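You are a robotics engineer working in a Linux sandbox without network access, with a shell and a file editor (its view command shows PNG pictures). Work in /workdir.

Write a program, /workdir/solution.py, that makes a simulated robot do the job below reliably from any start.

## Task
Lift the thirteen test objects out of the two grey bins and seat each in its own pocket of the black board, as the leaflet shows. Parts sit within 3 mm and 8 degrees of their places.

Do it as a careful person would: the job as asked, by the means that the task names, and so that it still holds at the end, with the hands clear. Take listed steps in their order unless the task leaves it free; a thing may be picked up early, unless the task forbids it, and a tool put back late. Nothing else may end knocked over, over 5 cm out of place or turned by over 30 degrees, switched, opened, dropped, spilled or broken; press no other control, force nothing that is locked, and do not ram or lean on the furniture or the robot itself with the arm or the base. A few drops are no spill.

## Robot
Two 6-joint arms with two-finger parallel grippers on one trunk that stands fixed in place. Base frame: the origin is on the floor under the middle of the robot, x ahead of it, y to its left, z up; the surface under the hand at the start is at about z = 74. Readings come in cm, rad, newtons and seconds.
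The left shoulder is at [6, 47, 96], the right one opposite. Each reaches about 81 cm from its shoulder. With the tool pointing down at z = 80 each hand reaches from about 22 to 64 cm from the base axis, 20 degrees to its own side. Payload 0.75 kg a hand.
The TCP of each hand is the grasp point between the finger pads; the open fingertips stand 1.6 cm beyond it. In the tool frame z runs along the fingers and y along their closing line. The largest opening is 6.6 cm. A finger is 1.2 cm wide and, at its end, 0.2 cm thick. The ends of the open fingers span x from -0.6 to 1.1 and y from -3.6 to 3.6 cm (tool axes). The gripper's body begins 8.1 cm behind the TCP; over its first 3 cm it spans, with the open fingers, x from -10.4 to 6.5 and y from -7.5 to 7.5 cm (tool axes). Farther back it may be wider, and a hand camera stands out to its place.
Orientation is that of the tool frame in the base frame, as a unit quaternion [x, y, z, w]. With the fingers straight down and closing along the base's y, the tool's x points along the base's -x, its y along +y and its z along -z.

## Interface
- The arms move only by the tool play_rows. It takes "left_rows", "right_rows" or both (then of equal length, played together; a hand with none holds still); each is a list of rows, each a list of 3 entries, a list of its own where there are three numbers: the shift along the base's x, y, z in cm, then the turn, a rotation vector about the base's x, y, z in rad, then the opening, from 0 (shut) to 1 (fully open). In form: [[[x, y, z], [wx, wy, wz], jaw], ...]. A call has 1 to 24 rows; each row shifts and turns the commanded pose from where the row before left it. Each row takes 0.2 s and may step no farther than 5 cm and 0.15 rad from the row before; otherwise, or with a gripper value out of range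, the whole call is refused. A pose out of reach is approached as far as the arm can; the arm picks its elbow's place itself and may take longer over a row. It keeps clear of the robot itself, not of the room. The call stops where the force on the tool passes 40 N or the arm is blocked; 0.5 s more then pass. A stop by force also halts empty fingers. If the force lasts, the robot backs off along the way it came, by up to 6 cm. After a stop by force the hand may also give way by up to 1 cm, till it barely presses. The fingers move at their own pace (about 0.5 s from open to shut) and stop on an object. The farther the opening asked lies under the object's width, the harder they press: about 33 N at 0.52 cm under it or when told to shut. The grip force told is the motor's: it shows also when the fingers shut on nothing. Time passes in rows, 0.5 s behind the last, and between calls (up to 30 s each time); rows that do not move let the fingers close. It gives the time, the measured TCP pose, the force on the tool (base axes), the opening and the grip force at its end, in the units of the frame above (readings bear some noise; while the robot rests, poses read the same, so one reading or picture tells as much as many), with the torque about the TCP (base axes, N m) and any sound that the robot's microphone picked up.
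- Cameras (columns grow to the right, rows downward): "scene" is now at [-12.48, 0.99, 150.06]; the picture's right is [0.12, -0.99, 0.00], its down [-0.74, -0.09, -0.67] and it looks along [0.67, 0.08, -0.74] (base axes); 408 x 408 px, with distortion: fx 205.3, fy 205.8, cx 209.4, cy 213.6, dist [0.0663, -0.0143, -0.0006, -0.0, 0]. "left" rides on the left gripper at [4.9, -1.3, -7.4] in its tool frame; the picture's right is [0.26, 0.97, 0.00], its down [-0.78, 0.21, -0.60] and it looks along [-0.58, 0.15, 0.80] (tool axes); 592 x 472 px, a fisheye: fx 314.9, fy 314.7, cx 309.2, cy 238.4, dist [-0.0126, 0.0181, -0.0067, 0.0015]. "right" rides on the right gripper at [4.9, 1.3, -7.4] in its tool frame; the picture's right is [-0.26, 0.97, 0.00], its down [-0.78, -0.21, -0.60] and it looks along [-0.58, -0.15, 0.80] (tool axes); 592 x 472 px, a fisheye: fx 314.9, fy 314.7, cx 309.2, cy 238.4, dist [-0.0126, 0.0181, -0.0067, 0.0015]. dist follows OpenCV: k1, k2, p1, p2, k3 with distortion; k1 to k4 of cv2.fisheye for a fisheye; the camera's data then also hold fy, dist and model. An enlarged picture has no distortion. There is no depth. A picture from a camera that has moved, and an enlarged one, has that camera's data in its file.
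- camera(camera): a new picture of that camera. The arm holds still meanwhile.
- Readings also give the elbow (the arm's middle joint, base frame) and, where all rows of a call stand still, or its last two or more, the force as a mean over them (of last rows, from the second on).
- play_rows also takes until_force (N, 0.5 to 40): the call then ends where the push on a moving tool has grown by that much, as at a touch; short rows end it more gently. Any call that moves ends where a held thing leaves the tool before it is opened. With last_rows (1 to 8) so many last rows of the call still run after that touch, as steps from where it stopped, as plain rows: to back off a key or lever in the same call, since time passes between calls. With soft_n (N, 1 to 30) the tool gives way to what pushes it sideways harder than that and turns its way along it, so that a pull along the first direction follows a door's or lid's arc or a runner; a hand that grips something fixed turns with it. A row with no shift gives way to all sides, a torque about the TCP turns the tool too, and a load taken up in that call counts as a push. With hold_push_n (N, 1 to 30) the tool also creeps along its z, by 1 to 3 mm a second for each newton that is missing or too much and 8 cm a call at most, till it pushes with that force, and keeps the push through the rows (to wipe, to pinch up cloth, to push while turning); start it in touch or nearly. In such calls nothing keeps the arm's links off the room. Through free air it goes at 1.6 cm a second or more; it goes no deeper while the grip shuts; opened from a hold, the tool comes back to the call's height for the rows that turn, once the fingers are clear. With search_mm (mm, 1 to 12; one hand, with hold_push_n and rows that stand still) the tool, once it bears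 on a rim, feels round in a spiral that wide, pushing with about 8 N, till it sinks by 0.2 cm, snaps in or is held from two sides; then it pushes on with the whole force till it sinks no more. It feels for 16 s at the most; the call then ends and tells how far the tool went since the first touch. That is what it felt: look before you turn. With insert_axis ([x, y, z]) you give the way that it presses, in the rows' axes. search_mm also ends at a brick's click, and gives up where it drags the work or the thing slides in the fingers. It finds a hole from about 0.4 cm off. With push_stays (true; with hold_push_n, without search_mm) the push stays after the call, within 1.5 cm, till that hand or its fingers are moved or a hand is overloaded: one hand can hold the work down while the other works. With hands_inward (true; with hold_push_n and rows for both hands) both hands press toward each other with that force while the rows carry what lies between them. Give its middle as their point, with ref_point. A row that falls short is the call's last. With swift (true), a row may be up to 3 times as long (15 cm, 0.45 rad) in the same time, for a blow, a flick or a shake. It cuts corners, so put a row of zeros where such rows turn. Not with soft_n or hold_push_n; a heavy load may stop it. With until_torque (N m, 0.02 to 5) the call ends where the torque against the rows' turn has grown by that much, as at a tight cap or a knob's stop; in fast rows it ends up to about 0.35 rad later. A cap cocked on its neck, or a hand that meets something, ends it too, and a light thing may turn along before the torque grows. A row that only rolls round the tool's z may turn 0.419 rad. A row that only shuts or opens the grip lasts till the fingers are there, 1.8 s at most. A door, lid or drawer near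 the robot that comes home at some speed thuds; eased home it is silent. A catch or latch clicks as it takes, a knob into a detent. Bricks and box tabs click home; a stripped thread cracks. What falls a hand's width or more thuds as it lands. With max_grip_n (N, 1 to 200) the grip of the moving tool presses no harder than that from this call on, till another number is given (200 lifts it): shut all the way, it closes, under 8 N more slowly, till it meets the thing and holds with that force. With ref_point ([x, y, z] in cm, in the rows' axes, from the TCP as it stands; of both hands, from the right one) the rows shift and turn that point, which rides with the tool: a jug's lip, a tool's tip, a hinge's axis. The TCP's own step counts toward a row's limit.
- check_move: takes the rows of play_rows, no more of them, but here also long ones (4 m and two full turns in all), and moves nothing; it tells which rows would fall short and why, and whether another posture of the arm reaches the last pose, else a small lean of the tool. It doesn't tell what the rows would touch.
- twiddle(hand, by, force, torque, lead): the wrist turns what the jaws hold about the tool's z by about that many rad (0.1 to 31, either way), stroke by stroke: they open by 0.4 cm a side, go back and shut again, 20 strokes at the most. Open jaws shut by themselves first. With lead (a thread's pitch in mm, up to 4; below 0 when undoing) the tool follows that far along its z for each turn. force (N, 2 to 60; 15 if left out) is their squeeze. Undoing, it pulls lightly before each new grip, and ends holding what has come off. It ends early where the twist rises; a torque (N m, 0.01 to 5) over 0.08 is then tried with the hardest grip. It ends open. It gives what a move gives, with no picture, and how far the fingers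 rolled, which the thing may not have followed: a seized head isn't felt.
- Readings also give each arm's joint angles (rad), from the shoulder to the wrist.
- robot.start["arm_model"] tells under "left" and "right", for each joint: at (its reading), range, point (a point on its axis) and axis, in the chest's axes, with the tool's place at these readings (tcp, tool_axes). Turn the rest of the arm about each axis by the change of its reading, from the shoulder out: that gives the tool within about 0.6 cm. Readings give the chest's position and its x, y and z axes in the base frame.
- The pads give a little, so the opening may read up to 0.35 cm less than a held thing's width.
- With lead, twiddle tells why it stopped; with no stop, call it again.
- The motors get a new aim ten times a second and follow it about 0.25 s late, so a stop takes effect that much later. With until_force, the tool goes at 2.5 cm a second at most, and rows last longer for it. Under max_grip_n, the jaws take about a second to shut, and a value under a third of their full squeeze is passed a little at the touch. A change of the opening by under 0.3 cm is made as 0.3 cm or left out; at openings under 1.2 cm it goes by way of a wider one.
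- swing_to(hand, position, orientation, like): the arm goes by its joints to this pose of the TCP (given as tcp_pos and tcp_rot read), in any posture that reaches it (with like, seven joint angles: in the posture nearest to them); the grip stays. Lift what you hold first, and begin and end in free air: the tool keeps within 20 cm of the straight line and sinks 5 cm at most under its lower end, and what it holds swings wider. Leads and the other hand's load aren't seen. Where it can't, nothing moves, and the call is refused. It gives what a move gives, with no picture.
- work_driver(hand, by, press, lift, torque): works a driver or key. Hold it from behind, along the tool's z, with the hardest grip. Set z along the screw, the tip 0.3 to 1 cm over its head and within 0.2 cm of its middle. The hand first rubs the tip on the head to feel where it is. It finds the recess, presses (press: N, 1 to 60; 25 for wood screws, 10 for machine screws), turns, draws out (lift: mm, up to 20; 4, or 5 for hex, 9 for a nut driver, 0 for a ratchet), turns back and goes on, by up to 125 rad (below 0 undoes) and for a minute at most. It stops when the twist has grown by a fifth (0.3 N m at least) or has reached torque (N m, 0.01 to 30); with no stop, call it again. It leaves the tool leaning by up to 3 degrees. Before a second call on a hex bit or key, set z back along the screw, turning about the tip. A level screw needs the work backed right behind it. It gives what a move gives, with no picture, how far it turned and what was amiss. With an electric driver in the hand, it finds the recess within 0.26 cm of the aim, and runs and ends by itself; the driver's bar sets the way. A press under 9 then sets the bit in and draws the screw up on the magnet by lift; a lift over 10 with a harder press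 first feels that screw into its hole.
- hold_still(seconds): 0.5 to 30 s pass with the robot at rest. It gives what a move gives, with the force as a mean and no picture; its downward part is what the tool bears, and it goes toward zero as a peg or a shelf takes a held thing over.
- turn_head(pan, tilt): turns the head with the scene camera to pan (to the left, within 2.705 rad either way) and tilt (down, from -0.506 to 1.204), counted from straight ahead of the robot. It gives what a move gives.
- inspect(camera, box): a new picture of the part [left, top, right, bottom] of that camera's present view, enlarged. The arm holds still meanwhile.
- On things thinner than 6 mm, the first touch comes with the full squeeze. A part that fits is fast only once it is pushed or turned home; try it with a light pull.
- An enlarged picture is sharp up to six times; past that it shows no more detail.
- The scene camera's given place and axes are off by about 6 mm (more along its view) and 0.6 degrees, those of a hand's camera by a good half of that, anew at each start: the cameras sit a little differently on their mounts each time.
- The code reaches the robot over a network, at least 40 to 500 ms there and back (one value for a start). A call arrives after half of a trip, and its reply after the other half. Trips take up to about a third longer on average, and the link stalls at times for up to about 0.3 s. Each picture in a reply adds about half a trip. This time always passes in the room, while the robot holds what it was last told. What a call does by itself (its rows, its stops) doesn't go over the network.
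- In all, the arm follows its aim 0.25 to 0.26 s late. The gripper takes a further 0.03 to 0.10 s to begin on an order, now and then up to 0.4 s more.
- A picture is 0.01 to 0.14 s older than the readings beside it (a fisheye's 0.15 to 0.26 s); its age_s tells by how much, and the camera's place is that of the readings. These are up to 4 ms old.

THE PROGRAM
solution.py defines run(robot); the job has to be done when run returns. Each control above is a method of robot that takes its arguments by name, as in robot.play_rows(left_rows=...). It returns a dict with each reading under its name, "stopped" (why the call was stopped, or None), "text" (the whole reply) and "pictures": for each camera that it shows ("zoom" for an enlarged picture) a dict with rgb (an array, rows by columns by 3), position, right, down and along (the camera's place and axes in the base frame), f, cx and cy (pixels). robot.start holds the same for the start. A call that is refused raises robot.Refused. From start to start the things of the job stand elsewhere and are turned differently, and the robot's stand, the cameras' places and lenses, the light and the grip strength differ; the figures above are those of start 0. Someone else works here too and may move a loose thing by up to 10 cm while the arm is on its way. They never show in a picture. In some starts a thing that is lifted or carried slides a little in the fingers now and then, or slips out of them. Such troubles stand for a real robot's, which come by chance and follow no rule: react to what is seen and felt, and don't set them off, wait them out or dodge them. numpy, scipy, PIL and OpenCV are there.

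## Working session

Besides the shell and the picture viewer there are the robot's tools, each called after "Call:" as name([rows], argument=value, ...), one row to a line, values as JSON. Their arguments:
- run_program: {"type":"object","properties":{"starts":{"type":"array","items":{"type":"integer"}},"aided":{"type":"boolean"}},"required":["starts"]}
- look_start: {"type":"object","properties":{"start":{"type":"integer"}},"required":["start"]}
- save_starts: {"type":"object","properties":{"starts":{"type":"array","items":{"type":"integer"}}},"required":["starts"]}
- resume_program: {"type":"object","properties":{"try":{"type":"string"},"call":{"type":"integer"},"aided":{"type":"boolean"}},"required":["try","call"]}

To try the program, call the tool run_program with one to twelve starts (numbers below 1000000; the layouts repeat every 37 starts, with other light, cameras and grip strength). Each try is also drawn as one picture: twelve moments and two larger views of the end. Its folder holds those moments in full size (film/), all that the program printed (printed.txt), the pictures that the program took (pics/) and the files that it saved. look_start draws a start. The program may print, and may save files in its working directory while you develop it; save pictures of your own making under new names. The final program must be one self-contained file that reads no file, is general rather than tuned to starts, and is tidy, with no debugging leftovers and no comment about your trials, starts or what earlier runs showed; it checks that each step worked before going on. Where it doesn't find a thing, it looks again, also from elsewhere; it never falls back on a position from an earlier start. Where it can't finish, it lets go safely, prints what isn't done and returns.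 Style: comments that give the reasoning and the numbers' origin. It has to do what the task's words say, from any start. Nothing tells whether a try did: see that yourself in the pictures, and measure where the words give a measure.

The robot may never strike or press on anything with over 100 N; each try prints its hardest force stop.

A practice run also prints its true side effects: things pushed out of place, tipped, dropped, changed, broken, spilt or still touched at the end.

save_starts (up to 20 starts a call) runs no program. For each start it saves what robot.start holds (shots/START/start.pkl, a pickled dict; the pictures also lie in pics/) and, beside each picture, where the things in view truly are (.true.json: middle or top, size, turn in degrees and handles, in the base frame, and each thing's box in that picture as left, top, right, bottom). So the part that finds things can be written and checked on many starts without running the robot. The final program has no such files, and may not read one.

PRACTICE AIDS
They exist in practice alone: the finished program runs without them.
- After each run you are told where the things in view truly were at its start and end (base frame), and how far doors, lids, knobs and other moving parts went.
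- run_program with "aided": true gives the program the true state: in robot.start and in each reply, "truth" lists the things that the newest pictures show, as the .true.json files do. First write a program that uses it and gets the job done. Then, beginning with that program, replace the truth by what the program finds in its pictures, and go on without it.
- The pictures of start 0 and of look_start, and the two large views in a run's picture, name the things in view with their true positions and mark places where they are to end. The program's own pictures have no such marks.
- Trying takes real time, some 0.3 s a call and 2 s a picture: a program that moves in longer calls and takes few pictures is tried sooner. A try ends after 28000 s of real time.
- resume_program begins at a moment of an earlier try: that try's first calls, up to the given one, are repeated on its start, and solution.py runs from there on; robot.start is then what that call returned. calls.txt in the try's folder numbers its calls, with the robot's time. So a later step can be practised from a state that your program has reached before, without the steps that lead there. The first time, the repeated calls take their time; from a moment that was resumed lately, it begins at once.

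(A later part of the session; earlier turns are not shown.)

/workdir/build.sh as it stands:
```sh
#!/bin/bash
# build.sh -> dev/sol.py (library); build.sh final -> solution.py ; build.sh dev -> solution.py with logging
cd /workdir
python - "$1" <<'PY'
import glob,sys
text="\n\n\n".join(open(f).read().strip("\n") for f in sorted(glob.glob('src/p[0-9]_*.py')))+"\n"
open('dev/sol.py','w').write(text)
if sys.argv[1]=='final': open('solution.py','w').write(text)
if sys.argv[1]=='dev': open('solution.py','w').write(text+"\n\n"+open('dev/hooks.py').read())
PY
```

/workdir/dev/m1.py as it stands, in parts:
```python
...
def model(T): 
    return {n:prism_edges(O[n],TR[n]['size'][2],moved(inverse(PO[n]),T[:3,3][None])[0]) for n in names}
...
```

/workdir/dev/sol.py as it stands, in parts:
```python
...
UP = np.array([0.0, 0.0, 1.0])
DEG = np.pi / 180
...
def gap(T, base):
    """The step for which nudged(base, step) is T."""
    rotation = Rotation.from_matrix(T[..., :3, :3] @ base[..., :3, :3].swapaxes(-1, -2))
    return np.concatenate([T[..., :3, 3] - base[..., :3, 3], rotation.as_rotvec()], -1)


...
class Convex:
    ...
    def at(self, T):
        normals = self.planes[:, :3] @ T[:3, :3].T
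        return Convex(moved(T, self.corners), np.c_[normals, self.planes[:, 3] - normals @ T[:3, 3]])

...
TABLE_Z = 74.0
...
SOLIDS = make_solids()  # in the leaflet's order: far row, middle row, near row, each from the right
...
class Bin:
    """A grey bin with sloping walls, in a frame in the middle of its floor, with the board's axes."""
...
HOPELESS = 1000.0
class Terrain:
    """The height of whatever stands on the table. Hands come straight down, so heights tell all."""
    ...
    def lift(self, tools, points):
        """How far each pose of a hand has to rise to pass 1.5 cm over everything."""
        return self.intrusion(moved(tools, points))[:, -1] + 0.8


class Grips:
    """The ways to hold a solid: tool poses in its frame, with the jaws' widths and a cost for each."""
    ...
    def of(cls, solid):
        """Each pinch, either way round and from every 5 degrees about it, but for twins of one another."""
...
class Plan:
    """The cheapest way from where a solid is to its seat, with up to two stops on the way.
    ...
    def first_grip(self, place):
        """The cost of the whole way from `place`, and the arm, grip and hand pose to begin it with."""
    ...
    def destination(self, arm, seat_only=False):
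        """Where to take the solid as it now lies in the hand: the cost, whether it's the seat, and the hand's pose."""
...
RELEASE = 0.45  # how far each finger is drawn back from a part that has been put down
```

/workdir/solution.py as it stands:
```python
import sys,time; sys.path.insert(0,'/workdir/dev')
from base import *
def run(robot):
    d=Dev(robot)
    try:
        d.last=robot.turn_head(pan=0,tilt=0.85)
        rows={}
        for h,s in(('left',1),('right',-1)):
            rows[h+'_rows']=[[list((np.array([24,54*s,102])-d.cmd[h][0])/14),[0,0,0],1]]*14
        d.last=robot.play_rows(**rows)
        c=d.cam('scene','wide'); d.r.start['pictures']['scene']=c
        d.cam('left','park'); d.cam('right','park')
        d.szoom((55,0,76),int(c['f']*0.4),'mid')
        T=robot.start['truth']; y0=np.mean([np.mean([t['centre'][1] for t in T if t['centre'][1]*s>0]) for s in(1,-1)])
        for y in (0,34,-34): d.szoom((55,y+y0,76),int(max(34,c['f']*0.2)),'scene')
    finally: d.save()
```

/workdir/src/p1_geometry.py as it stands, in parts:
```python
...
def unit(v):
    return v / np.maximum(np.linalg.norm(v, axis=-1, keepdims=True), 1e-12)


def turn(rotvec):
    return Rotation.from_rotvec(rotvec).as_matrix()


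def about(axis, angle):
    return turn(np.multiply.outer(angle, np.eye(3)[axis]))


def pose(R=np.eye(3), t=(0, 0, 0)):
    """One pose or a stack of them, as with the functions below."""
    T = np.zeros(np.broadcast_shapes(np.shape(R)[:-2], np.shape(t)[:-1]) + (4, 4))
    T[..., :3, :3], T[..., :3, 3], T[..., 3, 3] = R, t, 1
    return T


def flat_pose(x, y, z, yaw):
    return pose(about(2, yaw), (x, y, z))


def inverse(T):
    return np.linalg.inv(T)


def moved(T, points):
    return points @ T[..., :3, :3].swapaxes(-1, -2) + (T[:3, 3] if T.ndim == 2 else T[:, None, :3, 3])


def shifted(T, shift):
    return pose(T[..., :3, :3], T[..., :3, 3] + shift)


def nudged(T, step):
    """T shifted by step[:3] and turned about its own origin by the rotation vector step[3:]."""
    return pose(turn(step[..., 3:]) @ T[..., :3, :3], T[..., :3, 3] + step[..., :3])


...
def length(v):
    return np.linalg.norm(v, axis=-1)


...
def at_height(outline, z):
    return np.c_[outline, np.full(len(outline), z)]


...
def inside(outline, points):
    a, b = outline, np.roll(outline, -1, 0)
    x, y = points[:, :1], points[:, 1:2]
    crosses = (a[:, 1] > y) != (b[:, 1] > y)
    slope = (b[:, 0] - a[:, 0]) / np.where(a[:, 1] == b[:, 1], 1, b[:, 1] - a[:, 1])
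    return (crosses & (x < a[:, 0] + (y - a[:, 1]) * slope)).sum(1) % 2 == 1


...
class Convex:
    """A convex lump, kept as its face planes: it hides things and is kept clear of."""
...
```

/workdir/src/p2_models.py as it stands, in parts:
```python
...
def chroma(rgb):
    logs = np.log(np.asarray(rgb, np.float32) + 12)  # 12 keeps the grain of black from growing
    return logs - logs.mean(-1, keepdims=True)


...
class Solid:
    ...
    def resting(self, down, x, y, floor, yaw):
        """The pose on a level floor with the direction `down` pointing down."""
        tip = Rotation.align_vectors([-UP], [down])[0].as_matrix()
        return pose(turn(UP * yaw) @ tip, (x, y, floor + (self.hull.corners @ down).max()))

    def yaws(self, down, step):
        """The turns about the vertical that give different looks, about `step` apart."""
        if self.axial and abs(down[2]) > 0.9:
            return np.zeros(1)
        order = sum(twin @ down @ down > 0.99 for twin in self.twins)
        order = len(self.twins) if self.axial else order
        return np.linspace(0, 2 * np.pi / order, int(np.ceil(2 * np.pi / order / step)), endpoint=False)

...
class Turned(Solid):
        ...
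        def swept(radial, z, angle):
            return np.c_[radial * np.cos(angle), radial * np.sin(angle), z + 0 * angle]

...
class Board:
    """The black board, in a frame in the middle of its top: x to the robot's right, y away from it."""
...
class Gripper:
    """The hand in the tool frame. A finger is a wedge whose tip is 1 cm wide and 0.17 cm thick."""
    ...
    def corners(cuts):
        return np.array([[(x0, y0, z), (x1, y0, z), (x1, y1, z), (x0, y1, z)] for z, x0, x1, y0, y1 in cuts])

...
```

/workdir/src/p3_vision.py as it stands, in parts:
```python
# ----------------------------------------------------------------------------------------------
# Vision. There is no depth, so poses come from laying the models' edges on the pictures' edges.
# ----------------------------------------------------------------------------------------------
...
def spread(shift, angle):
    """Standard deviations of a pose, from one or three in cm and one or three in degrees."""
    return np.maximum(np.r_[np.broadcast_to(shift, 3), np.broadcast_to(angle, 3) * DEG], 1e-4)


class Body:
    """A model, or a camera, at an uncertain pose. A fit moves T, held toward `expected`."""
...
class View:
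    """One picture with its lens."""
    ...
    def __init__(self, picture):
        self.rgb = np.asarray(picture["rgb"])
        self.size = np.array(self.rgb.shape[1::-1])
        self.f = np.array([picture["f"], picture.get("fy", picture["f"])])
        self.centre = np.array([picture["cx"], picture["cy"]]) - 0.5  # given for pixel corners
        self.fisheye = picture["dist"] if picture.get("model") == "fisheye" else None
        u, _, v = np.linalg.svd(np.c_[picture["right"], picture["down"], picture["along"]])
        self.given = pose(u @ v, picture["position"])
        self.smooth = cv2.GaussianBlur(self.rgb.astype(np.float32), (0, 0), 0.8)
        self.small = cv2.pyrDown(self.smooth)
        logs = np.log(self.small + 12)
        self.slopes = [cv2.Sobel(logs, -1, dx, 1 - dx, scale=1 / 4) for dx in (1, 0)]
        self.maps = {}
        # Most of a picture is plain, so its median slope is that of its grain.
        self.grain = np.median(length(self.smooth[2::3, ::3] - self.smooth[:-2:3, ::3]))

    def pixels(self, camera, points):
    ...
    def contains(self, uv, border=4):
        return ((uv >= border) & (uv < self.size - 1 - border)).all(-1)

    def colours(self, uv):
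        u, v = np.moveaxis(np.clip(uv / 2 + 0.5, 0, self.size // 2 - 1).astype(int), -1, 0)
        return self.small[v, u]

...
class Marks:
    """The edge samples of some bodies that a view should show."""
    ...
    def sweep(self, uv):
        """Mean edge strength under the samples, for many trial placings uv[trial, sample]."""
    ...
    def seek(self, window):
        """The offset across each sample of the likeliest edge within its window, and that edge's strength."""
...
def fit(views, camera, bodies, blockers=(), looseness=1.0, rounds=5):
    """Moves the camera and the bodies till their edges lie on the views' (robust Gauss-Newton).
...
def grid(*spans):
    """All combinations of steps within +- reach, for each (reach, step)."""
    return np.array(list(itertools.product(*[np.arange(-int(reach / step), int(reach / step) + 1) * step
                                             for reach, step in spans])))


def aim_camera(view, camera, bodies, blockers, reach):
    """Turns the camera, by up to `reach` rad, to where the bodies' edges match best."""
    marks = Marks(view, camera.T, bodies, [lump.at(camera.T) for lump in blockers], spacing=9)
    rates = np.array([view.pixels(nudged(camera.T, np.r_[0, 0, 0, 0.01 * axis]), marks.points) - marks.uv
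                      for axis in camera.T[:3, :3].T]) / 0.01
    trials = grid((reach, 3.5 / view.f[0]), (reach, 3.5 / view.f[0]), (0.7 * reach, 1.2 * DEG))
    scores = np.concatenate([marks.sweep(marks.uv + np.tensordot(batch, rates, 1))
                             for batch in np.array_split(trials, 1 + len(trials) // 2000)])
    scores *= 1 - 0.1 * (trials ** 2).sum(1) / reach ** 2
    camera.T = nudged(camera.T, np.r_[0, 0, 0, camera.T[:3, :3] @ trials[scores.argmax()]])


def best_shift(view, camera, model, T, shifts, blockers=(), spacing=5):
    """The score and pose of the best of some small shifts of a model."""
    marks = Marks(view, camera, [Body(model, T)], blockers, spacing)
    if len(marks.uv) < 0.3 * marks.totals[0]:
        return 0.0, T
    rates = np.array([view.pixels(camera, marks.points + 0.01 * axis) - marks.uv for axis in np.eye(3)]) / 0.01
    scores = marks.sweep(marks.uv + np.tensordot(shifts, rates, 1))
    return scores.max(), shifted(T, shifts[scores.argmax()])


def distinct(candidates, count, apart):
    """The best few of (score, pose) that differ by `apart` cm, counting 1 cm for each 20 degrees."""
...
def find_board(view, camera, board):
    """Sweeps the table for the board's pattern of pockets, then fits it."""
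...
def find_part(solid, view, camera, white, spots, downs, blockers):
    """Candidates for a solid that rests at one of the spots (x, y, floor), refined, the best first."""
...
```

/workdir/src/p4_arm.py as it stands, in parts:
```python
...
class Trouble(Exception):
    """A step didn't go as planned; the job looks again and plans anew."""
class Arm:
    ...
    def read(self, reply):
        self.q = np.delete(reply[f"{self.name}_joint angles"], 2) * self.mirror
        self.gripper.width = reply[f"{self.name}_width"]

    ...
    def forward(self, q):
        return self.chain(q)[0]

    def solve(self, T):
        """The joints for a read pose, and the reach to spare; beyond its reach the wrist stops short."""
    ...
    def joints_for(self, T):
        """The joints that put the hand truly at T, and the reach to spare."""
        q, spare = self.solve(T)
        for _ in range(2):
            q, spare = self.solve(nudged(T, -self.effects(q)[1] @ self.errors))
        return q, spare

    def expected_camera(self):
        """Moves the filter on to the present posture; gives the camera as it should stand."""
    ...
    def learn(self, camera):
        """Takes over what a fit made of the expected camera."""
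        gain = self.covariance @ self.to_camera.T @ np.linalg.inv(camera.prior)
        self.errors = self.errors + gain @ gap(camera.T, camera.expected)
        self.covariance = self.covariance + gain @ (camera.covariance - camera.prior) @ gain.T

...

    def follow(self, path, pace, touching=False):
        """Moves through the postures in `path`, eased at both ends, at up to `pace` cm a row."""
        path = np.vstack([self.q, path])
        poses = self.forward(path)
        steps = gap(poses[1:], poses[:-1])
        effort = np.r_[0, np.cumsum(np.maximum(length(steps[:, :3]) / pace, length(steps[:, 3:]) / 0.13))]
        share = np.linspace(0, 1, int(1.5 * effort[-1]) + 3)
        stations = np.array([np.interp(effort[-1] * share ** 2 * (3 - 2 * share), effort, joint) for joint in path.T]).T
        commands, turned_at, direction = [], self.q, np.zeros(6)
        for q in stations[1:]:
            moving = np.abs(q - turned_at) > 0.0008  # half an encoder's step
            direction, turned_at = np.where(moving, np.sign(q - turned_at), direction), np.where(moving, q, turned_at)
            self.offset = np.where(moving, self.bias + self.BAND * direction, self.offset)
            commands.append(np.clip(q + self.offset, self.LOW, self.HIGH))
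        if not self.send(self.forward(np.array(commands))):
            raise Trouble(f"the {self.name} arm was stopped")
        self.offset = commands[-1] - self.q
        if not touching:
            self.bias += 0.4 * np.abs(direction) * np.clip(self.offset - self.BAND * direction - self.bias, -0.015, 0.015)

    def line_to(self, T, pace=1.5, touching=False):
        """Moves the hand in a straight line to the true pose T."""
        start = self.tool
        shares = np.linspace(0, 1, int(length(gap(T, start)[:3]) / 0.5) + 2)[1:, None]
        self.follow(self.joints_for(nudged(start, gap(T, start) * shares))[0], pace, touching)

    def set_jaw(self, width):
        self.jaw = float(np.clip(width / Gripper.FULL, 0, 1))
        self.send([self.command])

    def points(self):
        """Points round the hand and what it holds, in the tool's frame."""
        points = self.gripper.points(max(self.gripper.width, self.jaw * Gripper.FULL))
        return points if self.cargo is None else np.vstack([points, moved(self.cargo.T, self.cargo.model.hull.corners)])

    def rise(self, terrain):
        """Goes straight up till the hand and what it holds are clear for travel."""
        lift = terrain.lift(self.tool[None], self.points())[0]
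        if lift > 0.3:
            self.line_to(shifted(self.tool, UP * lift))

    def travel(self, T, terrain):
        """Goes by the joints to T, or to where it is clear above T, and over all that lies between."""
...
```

```bash
cd /workdir; cat > src/p6_job.py <<'EOF'
# ----------------------------------------------------------------------------------------------
# The job.
# ----------------------------------------------------------------------------------------------

LOOSE = spread((0.15, 0.15, 0.02), (0.3, 0.3, 2))  # a part that lies where it was last seen
SEATED = spread((0.06, 0.06, 0.03), (0.5, 0.5, 1.5))  # a part within the play of its pocket


class Workplace:
    """What stands where, and the looks that tell it."""

    def __init__(self, robot):
        self.robot, self.arms = robot, [Arm(robot, "left"), Arm(robot, "right")]
        self.board, self.bins, self.scene = None, [], None
        self.parts = {}  # the parts that rest somewhere known, as Bodies
        self.seated = set()

    def seat(self, solid):
        return self.board.T @ self.board.model.seat(solid)

    def bodies(self, without=None):
        return [self.board, *self.bins, *[part for solid, part in self.parts.items() if solid is not without]]

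    def terrain(self, without=None):
        if self.board is None:
            return Terrain([])
        floors = [Convex(np.vstack([at_height(box.model.floor, z) for z in (0, -1)])).at(box.T) for box in self.bins]
        # The leaflet leans back from at least 2 cm behind the board; this wedge takes it in wherever it stands.
        leaflet = Convex([(x, y, z) for x in (-38, 38) for y, z in ((12.5, -2), (27, 25), (35, 25), (35, -2))])
        return Terrain([lump for body in self.bodies(without) for lump in body.lumps] + floors + [leaflet.at(self.board.T)])

    # The scene camera.

    def zoom(self, point, half):
        """An enlarged picture that takes in `half` cm to either side of a point."""
        middle = self.wide.pixels(self.scene.T, np.array(point, float))
        size = max(half * self.wide.f[0] / (self.scene.T[:3, 2] @ (point - self.scene.T[:3, 3])), self.wide.size[0] / 12)
        left, top = np.clip(middle - size, 0, self.wide.size - 2 * size)
        box = [int(round(side)) for side in (left, top, left + 2 * size, top + 2 * size)]
        return View(self.robot.inspect(camera="scene", box=box)["pictures"]["zoom"])

    def survey(self):
        """Finds the board and the bins. The board's measured pose anchors all other poses."""
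        for pan in (0, 0.25, -0.25):
            self.robot.turn_head(pan=pan, tilt=0.85)
            self.wide = View(self.robot.camera(camera="scene")["pictures"]["scene"])
            self.scene = Body(None, self.wide.given, spread(0.8, 0.6))
            found = find_board(self.zoom(np.array([55, 50 * pan, Board.TOP_Z]), 38), self.scene, Board())
            if found.support > 0.6:
                break
        else:
            raise Trouble("the board isn't in sight")
        # The board is level and of known height, so what the fit says otherwise is the camera's error.
        level = flat_pose(*found.T[:2, 3], Board.TOP_Z, np.arctan2(found.T[1, 0], found.T[0, 0]))
        self.scene.T = level @ inverse(found.T) @ self.scene.T
        board = Body(found.model, level, spread((1, 1, 0), (0, 0, 1)))
        bins = [Body(Bin(), level @ pose(t=(x, 0, Bin.FLOOR_Z - Board.TOP_Z)), spread((1, 1, 0), (0, 0, 1)))
                for x in (-Bin.OFFSET, Bin.OFFSET)]
        views = [self.zoom(body.T[:3, 3], 20) for body in (board, *bins)]
        fit(views, self.scene, [board, *bins], looseness=0.3)
        self.board, *self.bins = (Body(body.model, body.T) for body in (board, *bins))
        self.seated = board.model.filled
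        for view, box in zip(views[1:], self.bins):
            self.search(view, self.scene.T, box.T[:3, 3], 13, upright=True)

    # Finding parts.

    def floors(self, middle, half, step):
        """Points all over a square, at the height of the board, the bins' floors or the table."""
        spots = at_height(grid((half, step), (half, step)) + middle[:2], TABLE_Z)
        for body, outline in [(self.board, self.board.model.outline)] + [(box, box.model.floor) for box in self.bins]:
            spots[inside(outline, moved(inverse(body.T), spots)), 2] = body.T[2, 3]
        return spots

    def white(self, view, camera):
        """The picture's colour cast, from the board and the bins' floors, which are nearly neutral."""
        uv = view.pixels(camera, np.vstack([moved(body.T, at_height(grid((10, 1), (10, 1)), 0))
                                            for body in (self.board, *self.bins)]))
        if view.contains(uv).sum() > 20:
            view.white = np.median(chroma(view.colours(uv[view.contains(uv)])), 0) - chroma((128, 131, 136))
        return view.white

    def search(self, view, camera, middle, half, upright=False, blockers=()):
        """Looks for the parts that are missing in a square round `middle`."""
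        held = [arm.cargo.model for arm in self.arms if arm.cargo]
        missing = [solid for solid in SOLIDS if solid not in self.parts and solid not in held]
        step = 2.3 * length(middle - camera[:3, 3]) / view.f[0]
        spots, white = self.floors(middle, half, step), self.white(view, camera)
        # Coloured parts come first; what they explain can't then be taken for a grey one.
        for coloured in (True, False):
            lumps = [*blockers, *[lump for body in self.bodies()[1:] for lump in body.lumps]]
            candidates = [body for solid in missing if solid.coloured == coloured for body in
                          find_part(solid, view, camera, white, spots, solid.downs[:1 if upright else None], lumps)]
            for body in sorted(candidates, key=lambda body: -body.score):
                free = all(length(body.T[:3, 3] - part.T[:3, 3]) > 2.2 for part in self.parts.values())
                if body.score > 0.55 and free and body.model not in self.parts:
                    self.parts[body.model] = Body(body.model, body.T, LOOSE)

    # The hand cameras.

    def picture(self, arm):
        return View(self.robot.camera(camera=arm.name)["pictures"][arm.name])

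    def fingers(self, arm):
        """The fingers, in the hand camera's frame."""
        return [lump.at(inverse(arm.mount)) for lump in arm.gripper.lumps]

    def calibrate(self, arm):
        """Finds where the camera sits on its mount, from the outlines of the open fingers."""
        view, camera = self.picture(arm), Body(None, arm.mount, spread((0.25, 0.25, 0.35), 0.15))
        fingers = Body(arm.gripper, np.eye(4))
        shifts = grid((0.7, 0.07), (0.7, 0.07), (0.9, 0.15))
        camera.T = inverse(best_shift(view, camera.T, arm.gripper, np.eye(4), shifts)[1]) @ camera.T
        if fit([view], camera, [fingers], looseness=0.3) > 0.5:
            arm.mount = camera.T

    def measure_cargo(self, arm, view):
        """Finds how the part lies in the fingers. It can slide between the pads and swing about them."""
        solid, last, fingers = arm.cargo.model, arm.cargo.T, self.fingers(arm)
        swings = 0 if isinstance(solid, Ball) else 1
        sigma = spread((0.25, 0.08, 0.25), swings * np.array([1.5, 4, 1.5]))

        def fitted(T, looseness):
            body = Body(solid, T, sigma)
            fit([view], Body(None, arm.mount), [body], fingers, looseness)
            return body

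        best = fitted(last, 0.5)
        if best.support < max(0.85 * arm.cargo.support, 0.5):
            shifts, blockers = grid((2, 0.09), (0, 1), (2, 0.09)), arm.gripper.lumps
            candidates = [best_shift(view, arm.mount, solid, nudged(last, np.r_[0, 0, 0, 0, angle, 0]), shifts, blockers, 8)
                          for angle in grid((swings * 48 * DEG, 4 * DEG))[:, 0]]
            best = max([best] + [fitted(T, 0.3) for T in distinct(candidates, 4, 0.4)], key=lambda body: body.support)
        arm.cargo = best

    def look(self, arm):
        """Takes a hand picture; learns where the hand truly is, and where the parts in view are."""
        view = self.picture(arm)
        blockers = self.fingers(arm)
        if arm.cargo:
            self.measure_cargo(arm, view)
            blockers += [lump.at(inverse(arm.mount)) for lump in arm.cargo.lumps]
        camera, bodies = arm.expected_camera(), self.bodies()
        doubt = np.sqrt(camera.prior.diagonal()[3:].max())
        for reach in ([] if doubt > 1.2 * DEG else [0]) + [np.clip(3 * doubt, 4 * DEG, 10 * DEG), 12 * DEG]:
            for body in (camera, *bodies):
                body.T = body.expected
            if reach:
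                aim_camera(view, camera, bodies, blockers, reach)
            if fit([view], camera, bodies, blockers, 0.5 if reach else 1.0) > 0.5:
                break
        else:
            for body in bodies:
                body.T = body.expected
            raise Trouble(f"the {arm.name} camera can't tell where it is")
        arm.learn(camera)
        for solid, part in self.parts.items():
            part.T = part.expected = part.T if part.support > 0.5 and solid not in self.seated else part.expected
        return view


class Job(Workplace):
    def __init__(self, robot):
        super().__init__(robot)
        self.grips = {solid: Grips.of(solid) for solid in SOLIDS}

    def rest_pose(self, arm):
        """Beside the robot, hanging straight down: clear of the other arm and of the scene camera's view."""
        return pose(np.diag([-1.0, 1, -1]), (24, 54 * arm.side, 102))

    def park(self, arm):
        if length(gap(self.rest_pose(arm), arm.tool)[:3]) > 5:
            arm.travel(self.rest_pose(arm), self.terrain())

    def prepare(self):
        for arm in self.arms:
            arm.swing(self.rest_pose(arm))
        self.survey()
        for arm in self.arms:
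            self.calibrate(arm)

    def plan(self, solid):
        seat, seats = shifted(self.seat(solid), UP * 0.3), {}
        for arm in self.arms:
            # At the end of its reach an arm gains by leaning the part back; the chamfer rights it.
            foot, axis = seat[:3, 3] - UP * solid.height / 2, unit(np.cross(UP, arm.shoulder - seat[:3, 3]))
            seats[arm] = [(pose(turn(axis * lean * DEG), foot + UP * 0.04 * lean) @ shifted(seat, -foot), cost)
                          for lean, cost in ((0, 0), (4, 4), (8, 10))]
        x = self.board.T[0, 3] - 19
        stops = [(solid.resting(-UP, x, y, TABLE_Z, yaw), 0) for y in (-14, 0, 14) for yaw in solid.yaws(-UP, 15 * DEG)]
        return Plan(self.grips[solid], self.arms, self.terrain(solid), seats, stops)

    def check_part(self, arm, solid):
        """Looks at the part that the hand is heading for. Returns whether it's still where it was."""
        view, part = self.look(arm), self.parts[solid]
        if part.support > 0.5 or part.shown < 0.2:
            return True
        del self.parts[solid]
        blockers = [lump.at(arm.tool) for lump in arm.gripper.lumps]
        self.search(view, arm.tool @ arm.mount, part.T[:3, 3], 12, blockers=blockers)
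        return False

    def pick(self, solid, plan):
        """Takes the part as the plan says. Returns the arm, or None if the part has moved."""
        cost, arm, g, tool = plan.first_grip(self.parts[solid].T)
        if cost >= HOPELESS:
            raise Trouble(f"no way to take the {solid.name} to its pocket")
        self.park(self.arms[arm is self.arms[0]])
        grip, terrain = inverse(self.parts[solid].T) @ tool, self.terrain()
        arm.jaw = plan.grips.openings[g] / Gripper.FULL
        # The first look is from back along the fingers, which keeps the part in the picture.
        arm.travel(tool @ pose(t=(0, 0, -4)), terrain)
        above = terrain.lift(tool[None], arm.points())[0] - 0.8
        for height in (above, 1.0, 0):
            if not self.check_part(arm, solid):
                return None
            arm.line_to(shifted(self.parts[solid].T @ grip, UP * height))
        arm.set_jaw(0)
        if not -0.6 < arm.gripper.width - plan.grips.widths[g] < 0.4:
            arm.set_jaw(plan.grips.openings[g])
            raise Trouble(f"the fingers didn't close on the {solid.name} as expected")
        self.seated.discard(solid)
        held = inverse(arm.tool) @ self.parts.pop(solid).T
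        arm.cargo = Body(solid, shifted(held, (0, inverse(grip)[1, 3] - held[1, 3], 0)))
        arm.rise(plan.terrain)
        self.look(arm)
        return arm

    def lower(self, arm, place, height, touching=False):
        """Brings the part to `height` over its place."""
        arm.line_to(shifted(self.aimed(arm, place), UP * height), 0.8 if height < 2 else 1.5, touching)

    def aimed(self, arm, place):
        """The hand's pose that has the part at its place."""
        return arm.cargo.model.like(place, self.planned @ arm.cargo.T) @ inverse(arm.cargo.T)

    def miss(self, arm, place):
        """How far the part's foot is from its place: the worst of its corners sideways, and upward."""
        solid, now = arm.cargo.model, arm.tool @ arm.cargo.T
        place = solid.like(place, now)
        foot = solid.hull.corners[moved(place, solid.hull.corners)[:, 2] < moved(place, solid.hull.corners)[:, 2].min() + 0.7]
        off = moved(now, foot) - moved(place, foot)
        return length(off[:, :2]).max(), off[:, 2].max()

    def put(self, arm, plan):
        """Takes the part to its pocket or to a stop on the table, and lets it go there."""
        solid = arm.cargo.model
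        cost, is_seat, self.planned = plan.destination(arm)
        for _ in range(3):
            if cost >= HOPELESS:
                raise Trouble(f"nowhere to put the {solid.name} as it lies in the hand")
            arm.travel(self.planned, plan.terrain)
            self.look(arm)
            before = self.planned
            cost, is_seat, self.planned = plan.destination(arm)
            if length(gap(self.planned, before) * [1, 1, 1, 8, 8, 8]) < 3:
                break
        place = self.planned @ arm.cargo.T
        if is_seat:
            self.insert(arm, place)
        else:
            self.lower(arm, place, 1.0)
            self.look(arm)
            self.lower(arm, place, 0.05, touching=True)
        self.let_go(arm, plan.terrain, self.seat(solid) if is_seat else place)
        if is_seat:
            self.check_seat(arm, solid)

    def insert(self, arm, place):
        rim = Board.DEPTH - 0.3  # the height over its place at which the part's foot is level with the board
        for _ in range(4):
            for height in (1.5, 0.7, 0.35, 0.3, 0.3, 0.3):
                self.lower(arm, place, rim + height)
                self.look(arm)
                if height < 1 and self.miss(arm, place)[0] < 0.12:
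                    break
            self.lower(arm, place, 0, touching=True)
            self.look(arm)
            if self.miss(arm, place)[1] < rim - 0.4:
                return
        raise Trouble(f"the {arm.cargo.model.name} doesn't go into its pocket")

    def let_go(self, arm, terrain, place):
        solid = arm.cargo.model
        self.parts[solid] = Body(solid, solid.like(place, arm.tool @ arm.cargo.T), LOOSE)
        arm.cargo = None
        arm.set_jaw(arm.gripper.width + 2 * RELEASE + 0.2)
        arm.rise(self.terrain())

    def check_seat(self, arm, solid):
        seat = self.parts[solid].T
        swings = 0 if isinstance(solid, Ball) else 1
        self.parts[solid] = part = Body(solid, seat, spread((0.2, 0.2, 0.4), swings * 5))
        self.look(arm)
        off = gap(solid.like(part.T, seat), seat)
        if part.support > 0.5 and length(off[:3]) < 0.3 and length(off[3:]) < 6 * DEG:
            self.seated.add(solid)
            self.parts[solid] = Body(solid, seat, SEATED)

    def do(self):
        self.prepare()
        for solid in SOLIDS:
            for _ in range(5):
                if solid in self.seated or solid not in self.parts:
                    break
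                plan = self.plan(solid)
                arm = self.pick(solid, plan)
                if arm:
                    self.put(arm, plan)
        for arm in self.arms:
            self.park(arm)


def run(robot):
    Job(robot).do()
EOF
python - <<'EOF'
p='/workdir/src/p4_arm.py'; s=open(p).read()
s=s.replace('''    def follow(self''','''    def swing(self, T):
        """Goes to a pose given outright, after which the commanded pose is known exactly."""
        like = np.insert(self.solve(T)[0] * self.mirror, 2, 0)
        self.read(self.robot.swing_to(hand=self.name, position=T[:3, 3].tolist(), like=like.tolist(),
                                      orientation=Rotation.from_matrix(T[:3, :3]).as_quat().tolist()))
        self.command, self.offset = T, self.solve(T)[0] - self.q

    def follow(self''')
open(p,'w').write(s)
p='/workdir/src/p3_vision.py'; s=open(p).read()
s=s.replace("        self.maps = {}\n","        self.maps, self.white = {}, np.zeros(3)\n")
open(p,'w').write(s)
EOF
cat > dev/hooks.py <<'EOF'
# ---- development hooks (not part of the final program) ----
import os, pickle, time, traceback
np.set_printoptions(linewidth=220, suppress=True, precision=2)
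class _D:
    t = 0.0; n = 0; calls = 0; truth = {}; data = []; f = None; job = None; t0 = time.time(); rt = 0.0
def _log(*a):
    print(f"[{_D.calls:4d} {_D.t:6.1f}]", *a, file=_D.f, flush=True)
class _Robot:
    def __init__(s, r): s.r = r; s.start = r.start; s.Refused = r.Refused
    def __getattr__(s, name):
        def call(**kw):
            t0 = time.time(); rep = getattr(s.r, name)(**kw); _D.rt += time.time() - t0; _D.calls += 1
            _D.t = rep.get("time", _D.t); _D.last = rep
            if rep.get("truth"): _D.truth = {t["name"]: t for t in rep["truth"]}
            if rep.get("stopped") or any("reach" in k or "sound" in k for k in rep): _log("  !!", name, rep.get("stopped"), {k: v for k, v in rep.items() if "reach" in k or "sound" in k})
            if name == "play_rows": _D.rows = rep
            if name in ("camera", "inspect"): _D.pic = list(rep["pictures"].values())[0]
            return rep
        return call
def _six(g): return np.r_[g[:3], g[3:] / DEG]
def _overlay(view, sets, scale=1.5):
    im = cv2.resize((255 * (view.rgb / 255.) ** 0.75).astype(np.uint8), None, fx=scale, fy=scale, interpolation=cv2.INTER_CUBIC)
    for cam, bodies, blockers in sets:
        m = Marks(view, cam, bodies, [l.at(cam) for l in blockers], 5)
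        if len(m.uv) < 3: continue
        noise = np.hypot(0.4, 0.02 * m.gain); off, st = m.seek(4 * noise); good = (st > 0) & (np.abs(off) < 2 * noise)
        for (u, v), g in zip((m.uv + 0.5) * scale, good):
            u, v = int(u), int(v); im[max(v - 1, 0):v + 1, max(u - 1, 0):u + 1] = (0, 255, 0) if g else (255, 0, 0)
    return im
def _wrap(cls, name):
    def deco(fn):
        orig = getattr(cls, name)
        setattr(cls, name, lambda self, *a, **k: fn(orig, self, *a, **k))
    return deco
def _state(job):
    return dict(board=job.board.T, bins=[b.T for b in job.bins], parts={s.name: (b.T, b.prior) for s, b in job.parts.items()}, seated=[s.name for s in job.seated])
@_wrap(Workplace, "picture")
def _(orig, self, arm):
    _D.view = orig(self, arm); return _D.view
@_wrap(Workplace, "look")
def _(orig, self, arm, *a, **k):
    _D.n += 1; before = arm.tool; cargo0 = arm.cargo; t0 = time.time(); r0 = _D.rt
    rec = dict(kind="look", n=_D.n, call=_D.calls, arm=arm.name, q=arm.q, mount=arm.mount, width=arm.gripper.width, before=before, cargo0=cargo0 and (cargo0.model.name, cargo0.T, cargo0.support), state=_state(self))
    try:
        return orig(self, arm, *a, **k)
    finally:
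        view = _D.view; cam = arm.tool @ arm.mount; bl = self.fingers(arm); sets = []
        txt = ""
        if arm.cargo:
            sets.append((arm.mount, [arm.cargo], list(bl))); bl = bl + [l.at(inverse(arm.mount)) for l in arm.cargo.lumps]
            txt = f"cargo sup {arm.cargo.support:.2f} d {_six(gap(arm.cargo.T, cargo0.T))}"
            tr = _D.truth.get(arm.cargo.model.name)
            if tr:
                s = arm.cargo.model; c = moved(arm.tool @ arm.cargo.T, np.r_[(s.outline.max(0) + s.outline.min(0)) / 2, 0][None])[0]
                txt += f" est-true {c - tr['centre']} tilt {tr['tilt']}"
        sets.append((cam, self.bodies(), bl))
        seen = " ".join(f"{b.model.name.split()[-1][:3] if b.model.name.startswith(('test','wood')) else b.model.name[:3]}{int(100 * b.support)}" for b in self.bodies() if b.shown > 0.15)
        _log(f"  look {_D.n} {arm.name[0]} jump {_six(gap(arm.tool, before))} {txt} | {seen} | {time.time() - t0 - (_D.rt - r0):.1f}s")
        rec.update(pic=_D.pic, after=arm.tool, cargo=arm.cargo and (arm.cargo.model.name, arm.cargo.T, arm.cargo.support), truth=_D.truth, given=view.given, cov=getattr(_D, "cov", None))
        rec["pic"] = dict(rec["pic"], rgb=cv2.imencode(".png", rec["pic"]["rgb"])[1]); _D.data.append(rec)
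        cv2.imwrite(f"look{_D.n:03d}.jpg", _overlay(view, sets)[:, :, ::-1], [cv2.IMWRITE_JPEG_QUALITY, 85])
@_wrap(Arm, "learn")
def _(orig, self, camera):
    _D.cov = (camera.T, camera.covariance, camera.expected, camera.prior); return orig(self, camera)
@_wrap(Arm, "follow")
def _(orig, self, path, pace, *a, **k):
    q0 = self.q; goal = np.atleast_2d(path)[-1]; off0 = self.offset; bias = self.bias.copy()
    try: return orig(self, path, pace, *a, **k)
    finally:
        e = gap(self.forward(self.q), self.forward(goal))
        _D.data.append(dict(kind="move", arm=self.name, q0=q0, goal=goal, q=self.q, offset=self.offset, off0=off0, bias=bias, tail=np.vstack([q0, path])[-3:], cargo=bool(self.cargo), touching=bool(a and a[0])))
        _log(f"  move {self.name[0]} by {gap(self.forward(goal), self.forward(q0))[:3]} err {_six(e)} dq {np.rint((self.q - goal) * 1000).astype(int)} F {_D.rows[self.name + '_force']} w {self.gripper.width}")
@_wrap(Arm, "set_jaw")
def _(orig, self, width):
    orig(self, width); _log(f"  jaw {self.name[0]} {width:.2f} -> {self.gripper.width} grip {_D.rows[self.name + '_grasp_force']}")
@_wrap(Workplace, "calibrate")
def _(orig, self, arm):
    m = arm.mount; orig(self, arm); _log("calibrate", arm.name, _six(gap(arm.mount, m)), "offset", np.rint(arm.offset * 1000))
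    cv2.imwrite(f"cal_{arm.name}.jpg", _overlay(_D.view, [(arm.mount, [Body(arm.gripper, np.eye(4))], [])])[:, :, ::-1])
@_wrap(Workplace, "search")
def _(orig, self, view, camera, *a, **k):
    had = set(self.parts); t0 = time.time(); _D.n += 1
    _D.data.append(dict(kind="search", n=_D.n, pic=dict(_D.pic, rgb=cv2.imencode(".png", _D.pic["rgb"])[1]), camera=camera, args=a, state=_state(self), truth=_D.truth))
    orig(self, view, camera, *a, **k)
    _log(f"search {_D.n} {time.time() - t0:.1f}s", [(s.name, b.T[:3, 3].round(1).tolist(), round(b.T[2, 2], 2)) for s, b in self.parts.items() if s not in had])
    cv2.imwrite(f"look{_D.n:03d}.jpg", _overlay(view, [(camera, self.bodies(), [])])[:, :, ::-1])
def _desc(arm, T):
    q, sp = arm.joints_for(T); return f"{arm.name} at {T[:3, 3]} lean {np.degrees(np.arcsin(-T[2, 0])):.0f} q {q} spare {sp:.1f}"
@_wrap(Plan, "first_grip")
def _(orig, self, place):
    r = orig(self, place); _log(f"PICK {self.grips.solid.name} cost {r[0]:.1f} w {self.grips.widths[r[2]]} {_desc(r[1], r[3])}"); return r
@_wrap(Plan, "destination")
def _(orig, self, arm, *a, **k):
    r = orig(self, arm, *a, **k); _log(f" dest {'seat' if r[1] else 'stop'} cost {r[0]:.1f} {_desc(arm, r[2])}"); return r
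@_wrap(Job, "miss")
def _(orig, self, arm, place):
    r = orig(self, arm, place); now = arm.tool @ arm.cargo.T
    _log(f"  miss {r[0]:.2f} up {r[1]:.2f} {_six(gap(now, arm.cargo.model.like(place, now)))}"); return r
@_wrap(Job, "check_seat")
def _(orig, self, arm, solid):
    r = orig(self, arm, solid); tr = _D.truth.get(solid.name)
    _log("SEATED" if solid in self.seated else "NOT SEATED", solid.name, tr and (tr["centre"], tr["yaw"], tr["tilt"], tr["foot_top_z"])); return r
_Tinit = Trouble.__init__
def _ti(self, *a): _Tinit(self, *a); _log("TROUBLE", *a)
Trouble.__init__ = _ti
_run = run
def run(robot):
    _D.f = open("log.txt", "w"); _D.data = []; _D.n = _D.calls = 0; _D.t0 = time.time(); _D.rt = 0.0
    if os.path.exists("/workdir/dev/tweak.py"): exec(open("/workdir/dev/tweak.py").read(), globals())
    try: _run(_Robot(robot))
    except Exception: _log(traceback.format_exc()); print(traceback.format_exc()[-600:])
    finally:
        _log(f"END real {time.time() - _D.t0:.0f}s in calls {_D.rt:.0f}s"); pickle.dump(_D.data, open("data.pkl", "wb"))
EOF
cat > dev/tweak.py <<'EOF'
def _do(self):
    self.prepare()
    for solid in SOLIDS[:4]:
        for _ in range(4):
            if solid in self.seated or solid not in self.parts: break
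            plan = self.plan(solid); arm = self.pick(solid, plan)
            if arm: self.put(arm, plan)
Job.do = _do
EOF
./build.sh dev; python -c "import solution"
```

```text
(no output)
```

Call:
run_program(starts=[0], aided=true)

```text
start 0: the program ran to its end; ended at 25 s after 12 calls; force stops 0; side effects: none; picture: runs/008_start0/film.png
truly, at the start (base frame, cm): cross block middle [62.7, -32.3, 76.0], turned 93.0 degrees; small skittle middle [45.6, 45.3, 77.6], turned 164.0 degrees; triangle block middle [64.1, -21.2, 76.0], turned 180.0 degrees; oval block middle [53.4, 43.7, 75.9], turned -172.0 degrees; test cube middle [56.1, -35.3, 76.0], turned 142.0 degrees; wooden spool middle [48.5, -28.6, 76.6], turned 90.0 degrees; t-shaped block middle [62.2, 35.2, 76.0], turned -95.0 degrees; wooden ball middle [49.0, 37.3, 76.5], turned -70.0 degrees; test bar middle [57.0, -19.5, 75.9], turned 9.0 degrees; steel cylinder middle [55.8, 29.9, 76.8], turned -102.0 degrees; half-round block middle [49.0, 28.0, 76.0], turned 168.0 degrees; hexagon block middle [62.2, 45.6, 76.1], turned 20.0 degrees; rubber slab middle [52.6, -23.7, 75.8], turned -7.0 degrees
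truly, at the end (base frame, cm): cross block middle [62.7, -32.3, 76.0], turned 93.0 degrees; small skittle middle [45.6, 45.3, 77.6], turned 164.0 degrees; triangle block middle [64.1, -21.2, 76.0], turned 180.0 degrees; oval block middle [53.4, 43.7, 75.9], turned -172.0 degrees; test cube middle [56.1, -35.3, 76.0], turned 142.0 degrees; wooden spool middle [48.5, -28.6, 76.6], turned 90.0 degrees; t-shaped block middle [62.2, 35.2, 76.0], turned -95.0 degrees; wooden ball middle [49.0, 37.3, 76.5], turned -70.0 degrees; test bar middle [57.0, -19.5, 75.9], turned 9.0 degrees; steel cylinder middle [55.8, 29.9, 76.8], turned -102.0 degrees; half-round block middle [49.0, 28.0, 76.0], turned 168.0 degrees; hexagon block middle [62.2, 45.6, 76.1], turned 20.0 degrees; rubber slab middle [52.6, -23.7, 75.8], turned -7.0 degrees; pen pot middle [84.5, 57.0, 78.9], turned -90.0 degrees
lid):
           ~~~~~~~~~~~~~~~^^^^^^^^^^^^
  File "solution.py", line 1362, in check_part
    view, part = self.look(arm), self.parts[solid]
                 ~~~~~~~~~^^^^^
  File "solution.py", line 1517, in <lambda>
    setattr(cls, name, lambda self, *a, **k: fn(orig, self, *a, **k))
                                             ~~^^^^^^^^^^^^^^^^^^^^^
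  File "solution.py", line 1529, in _
    return orig(self, arm, *a, **k)
  File "solution.py", line 1322, in look
    raise Trouble(f"the {arm.name} camera can't tell where it is")
<run_path>.Trouble: the left camera can't tell where it is
```

```bash
cd /workdir/runs/008_start0; head -20 log.txt; ls; wc -l ../../solution.py ../../src/*; python -c "
import cv2,numpy as np
a=[cv2.imread(f) for f in ('cal_left.jpg','cal_right.jpg','look003.jpg')]
cv2.imwrite('/workdir/dev/a.png',np.hstack([cv2.resize(x,None,fx=.75,fy=.75,interpolation=cv2.INTER_AREA) for x in a]))"
```

```text
[   8    6.3] search 1 2.1s [('wooden ball', [48.0, 36.7, 76.5], np.float64(1.0)), ('oval block', [52.3, 43.1, 75.9], np.float64(1.0)), ('half-round block', [47.9, 27.4, 76.0], np.float64(1.0)), ('hexagon block', [61.0, 45.0, 76.1], np.float64(1.0)), ('t-shaped block', [61.8, 34.4, 76.0], np.float64(1.0)), ('steel cylinder', [54.7, 29.3, 76.8], np.float64(1.0)), ('small skittle', [44.4, 44.6, 77.6], np.float64(1.0))]
[   8    6.3] search 2 1.6s [('test cube', [55.2, -35.9, 76.0], np.float64(1.0)), ('test bar', [56.1, -20.2, 75.9], np.float64(1.0)), ('triangle block', [63.1, -21.1, 76.0], np.float64(1.0)), ('cross block', [61.8, -32.9, 76.0], np.float64(1.0)), ('wooden spool', [47.7, -29.3, 76.6], np.float64(1.0)), ('rubber slab', [51.7, -24.4, 75.8], np.float64(1.0))]
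[   9    6.3] calibrate left [-0.01  0.04 -0.11  0.08 -0.02 -0.05] offset [  3. -10.   1.  -2.   7.  -3.]
[  10    6.3] calibrate right [-0.2  -0.04 -0.14  0.04 -0.01 -0.01] offset [ -2. -13.   0.  -2.  -4.   2.]
[  10    6.3] PICK oval block cost 7.8 w 2.8 left at [52.51 43.09 77.72] lean 5 q [-0.09  0.62  1.66  0.04  0.79 -0.31] spare 15.1
[  11   24.6]   move l by [ 27.97 -11.04 -20.12] err [-0.21  0.13 -0.73  0.31  1.13 -0.21] dq [ 1 18 -5  4  7  3] F [-11.7, 1.3, 3.1] w 4.3
[  12   24.6] TROUBLE the left camera can't tell where it is
[  12   24.6]   look 3 l jump [0. 0. 0. 0. 0. 0.]  | bin7 bal98 ova65 hal27 hex22 ste45 sma41 | 0.8s
[  12   24.6] Traceback (most recent call last):
  File "solution.py", line 1594, in run
    try: _run(_Robot(robot))
         ~~~~^^^^^^^^^^^^^^^
  File "solution.py", line 1482, in run
    Job(robot).do()
    ~~~~~~~~~~~~~^^
  File "<string>", line 6, in _do
  File "solution.py", line 1382, in pick
    if not self.check_part(arm, solid):
           ~~~~~~~~~~~~~~~^^^^^^^^^^^^
  File "solution.py", line 1362, in check_part
cal_left.jpg
cal_right.jpg
calls.txt
data.pkl
film
film.png
log.txt
look001.jpg
look002.jpg
look003.jpg
pics
printed.txt
solution.py
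   1597 ../../solution.py
      0 ../../src/__pycache__
    165 ../../src/p1_geometry.py
    370 ../../src/p2_models.py
    276 ../../src/p3_vision.py
    194 ../../src/p4_arm.py
    156 ../../src/p5_plan.py
    315 ../../src/p6_job.py
   3073 totalwc: ../../src/__pycache__: Is a directory
```

View /workdir/dev/a.png

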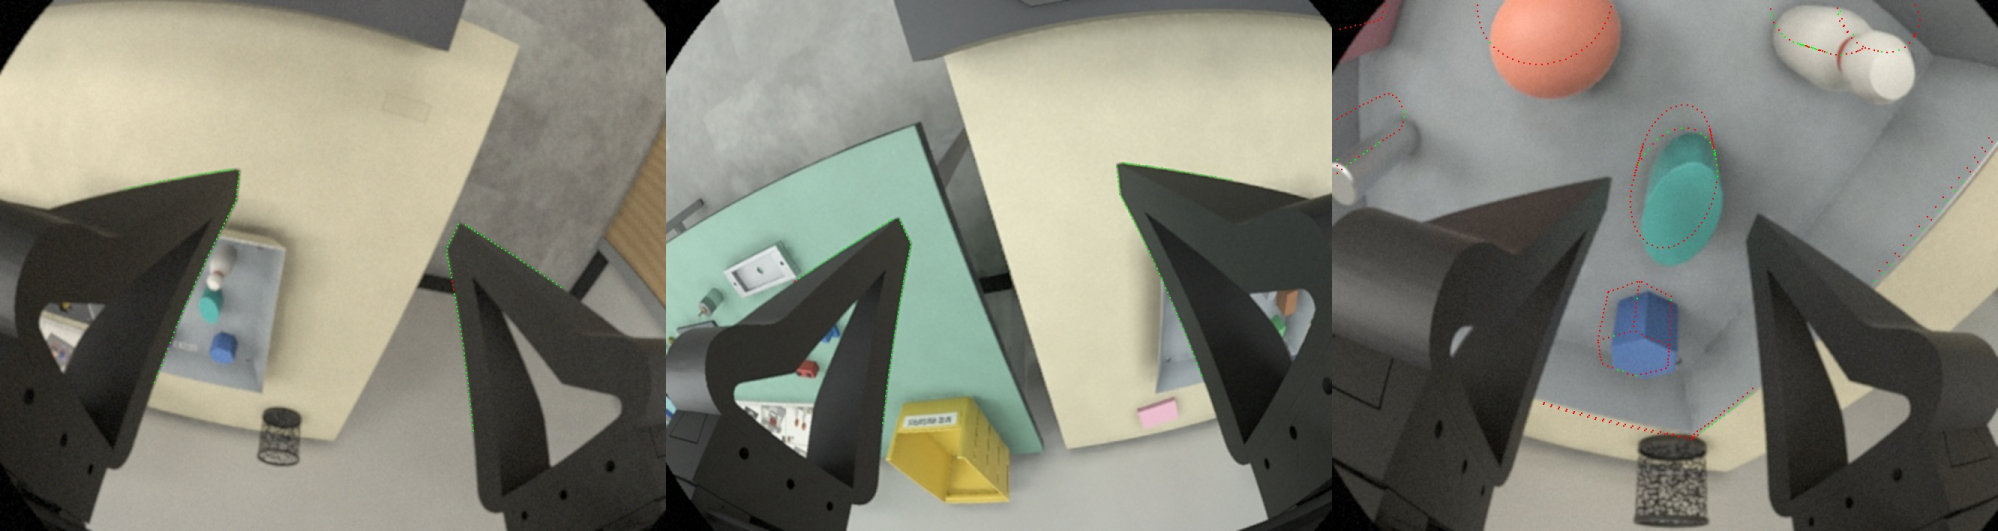

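```bash
cd /workdir; python - <<'EOF'
p='/workdir/src/p3_vision.py'; s=open(p).read()
a=s.index("def aim_camera"); b=s.index("def best_shift")
s=s[:a]+'''def aim_camera(view, camera, bodies, blockers, reach):
    """The likeliest few poses of a camera that may be up to `reach` times its spread off.

    Of its six ways to move, only the three that shift the picture most are swept."""
    marks = Marks(view, camera.T, bodies, [lump.at(camera.T) for lump in blockers], spacing=9)
    if len(marks.uv) < 10:
        return []
    ways = np.linalg.cholesky(camera.prior).T
    rates = np.array([view.pixels(nudged(camera.T, 0.01 * way), marks.points) - marks.uv for way in ways]) / 0.01
    mix, sizes, _ = np.linalg.svd(rates.reshape(6, -1) / len(marks.uv) ** 0.5, full_matrices=False)
    trials = grid(*[(reach, max(3 / size, reach / 22)) for size in sizes[:3]])
    trials = trials[length(trials) <= reach] @ mix.T[:3]
    scores = np.concatenate([marks.sweep(marks.uv + np.tensordot(batch, rates, 1))
                             for batch in np.array_split(trials, 1 + len(trials) // 2000)])
    scores *= 1 - 0.1 * (length(trials) / reach) ** 2
    best = np.argsort(-scores)[:200]
    return distinct(zip(scores[best], nudged(camera.T, trials[best] @ ways)), 3, 0.3)


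'''+s[b:]
open(p,'w').write(s)
p='/workdir/src/p6_job.py'; s=open(p).read()
a=s.index("        doubt = np.sqrt"); b=s.index("        arm.learn(camera)")
s=s[:a]+'''
        def starts():
            if camera.prior.diagonal()[3:].max() < (1.2 * DEG) ** 2:
                yield camera.expected, 1.0
            for reach in (3.5, 8):
                for T in aim_camera(view, Body(None, camera.expected, camera.prior), bodies, blockers, reach):
                    yield T, 0.7

        for camera.T, looseness in starts():
            if fit([view], camera, bodies, blockers, looseness) > 0.5:
                break
            for body in bodies:
                body.T = body.expected
        else:
            raise Trouble(f"the {arm.name} camera can't tell where it is")
'''+s[b:]
s=s.replace('''        for arm in self.arms:
            self.calibrate(arm)
''','''        for arm in self.arms[::-1]:
            self.calibrate(arm)
            self.make_way(arm)
            # Till its errors are known a hand stays high, where they only seem to turn the picture.
            for x, y, z, lean, heading in ((-13, 24, 18, 0, 0), (-8, 16, 11, 25, -35)):
                R = about(2, heading * arm.side * DEG) @ about(1, -lean * DEG) @ self.rest_pose(arm)[:3, :3]
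                arm.travel(pose(R, self.board.T[:3, 3] + (x, y * arm.side, z)), self.terrain())
                self.look(arm)
''')
s=s.replace("        self.park(self.arms[arm is self.arms[0]])\n","        self.make_way(arm)\n")
s=s.replace('''    def prepare(self):''','''    def make_way(self, arm):
        self.park(self.arms[arm is self.arms[0]])

    def prepare(self):''')
open(p,'w').write(s)
p='/workdir/dev/hooks.py'; s=open(p).read()
s=s.replace("round(b.T[2, 2], 2))","float(round(b.T[2, 2], 2)))").replace("print(traceback.format_exc()[-600:])","print(traceback.format_exc()[-200:])")
open(p,'w').write(s)
EOF
./build.sh dev; python -c "import solution"
```

```text
(no output)
```

Call:
run_program(starts=[0], aided=true)

```text
start 0: the program ran to its end; ended at 228 s after 124 calls; force stops 0; side effects: gs skittle is still touched; picture: runs/009_start0/film.png
truly, at the start (base frame, cm): cross block middle [62.7, -32.3, 76.0], turned 93.0 degrees; small skittle middle [45.6, 45.3, 77.6], turned 164.0 degrees; triangle block middle [64.1, -21.2, 76.0], turned 180.0 degrees; oval block middle [53.4, 43.7, 75.9], turned -172.0 degrees; test cube middle [56.1, -35.3, 76.0], turned 142.0 degrees; wooden spool middle [48.5, -28.6, 76.6], turned 90.0 degrees; t-shaped block middle [62.2, 35.2, 76.0], turned -95.0 degrees; wooden ball middle [49.0, 37.3, 76.5], turned -70.0 degrees; test bar middle [57.0, -19.5, 75.9], turned 9.0 degrees; steel cylinder middle [55.8, 29.9, 76.8], turned -102.0 degrees; half-round block middle [49.0, 28.0, 76.0], turned 168.0 degrees; hexagon block middle [62.2, 45.6, 76.1], turned 20.0 degrees; rubber slab middle [52.6, -23.7, 75.8], turned -7.0 degrees
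truly, at the end (base frame, cm): cross block middle [62.7, -32.3, 76.0], turned 93.0 degrees; small skittle middle [46.1, 45.3, 79.2], turned 164.0 degrees; triangle block middle [62.8, 1.5, 76.2], turned -90.0 degrees; oval block middle [62.0, -5.4, 76.1], turned 91.0 degrees; test cube middle [56.1, -35.3, 76.0], turned 142.0 degrees; wooden spool middle [48.5, -28.6, 76.6], turned 90.0 degrees; t-shaped block middle [62.2, 35.2, 76.0], turned -95.0 degrees; wooden ball middle [49.0, 37.3, 76.5], turned -70.0 degrees; test bar middle [57.0, -19.5, 75.9], turned 9.0 degrees; steel cylinder middle [55.8, 29.9, 76.8], turned -102.0 degrees; half-round block middle [49.0, 28.0, 76.0], turned 168.0 degrees; hexagon block middle [62.2, 45.6, 76.1], turned 20.0 degrees; rubber slab middle [52.6, -23.7, 75.8], turned -7.0 degrees; pen pot middle [84.5, 57.0, 78.9], turned -90.0 degrees
 return orig(self, arm, *a, **k)
  File "solution.py", line 1332, in look
    raise Trouble(f"the {arm.name} camera can't tell where it is")
<run_path>.Trouble: the left camera can't tell where it is
```

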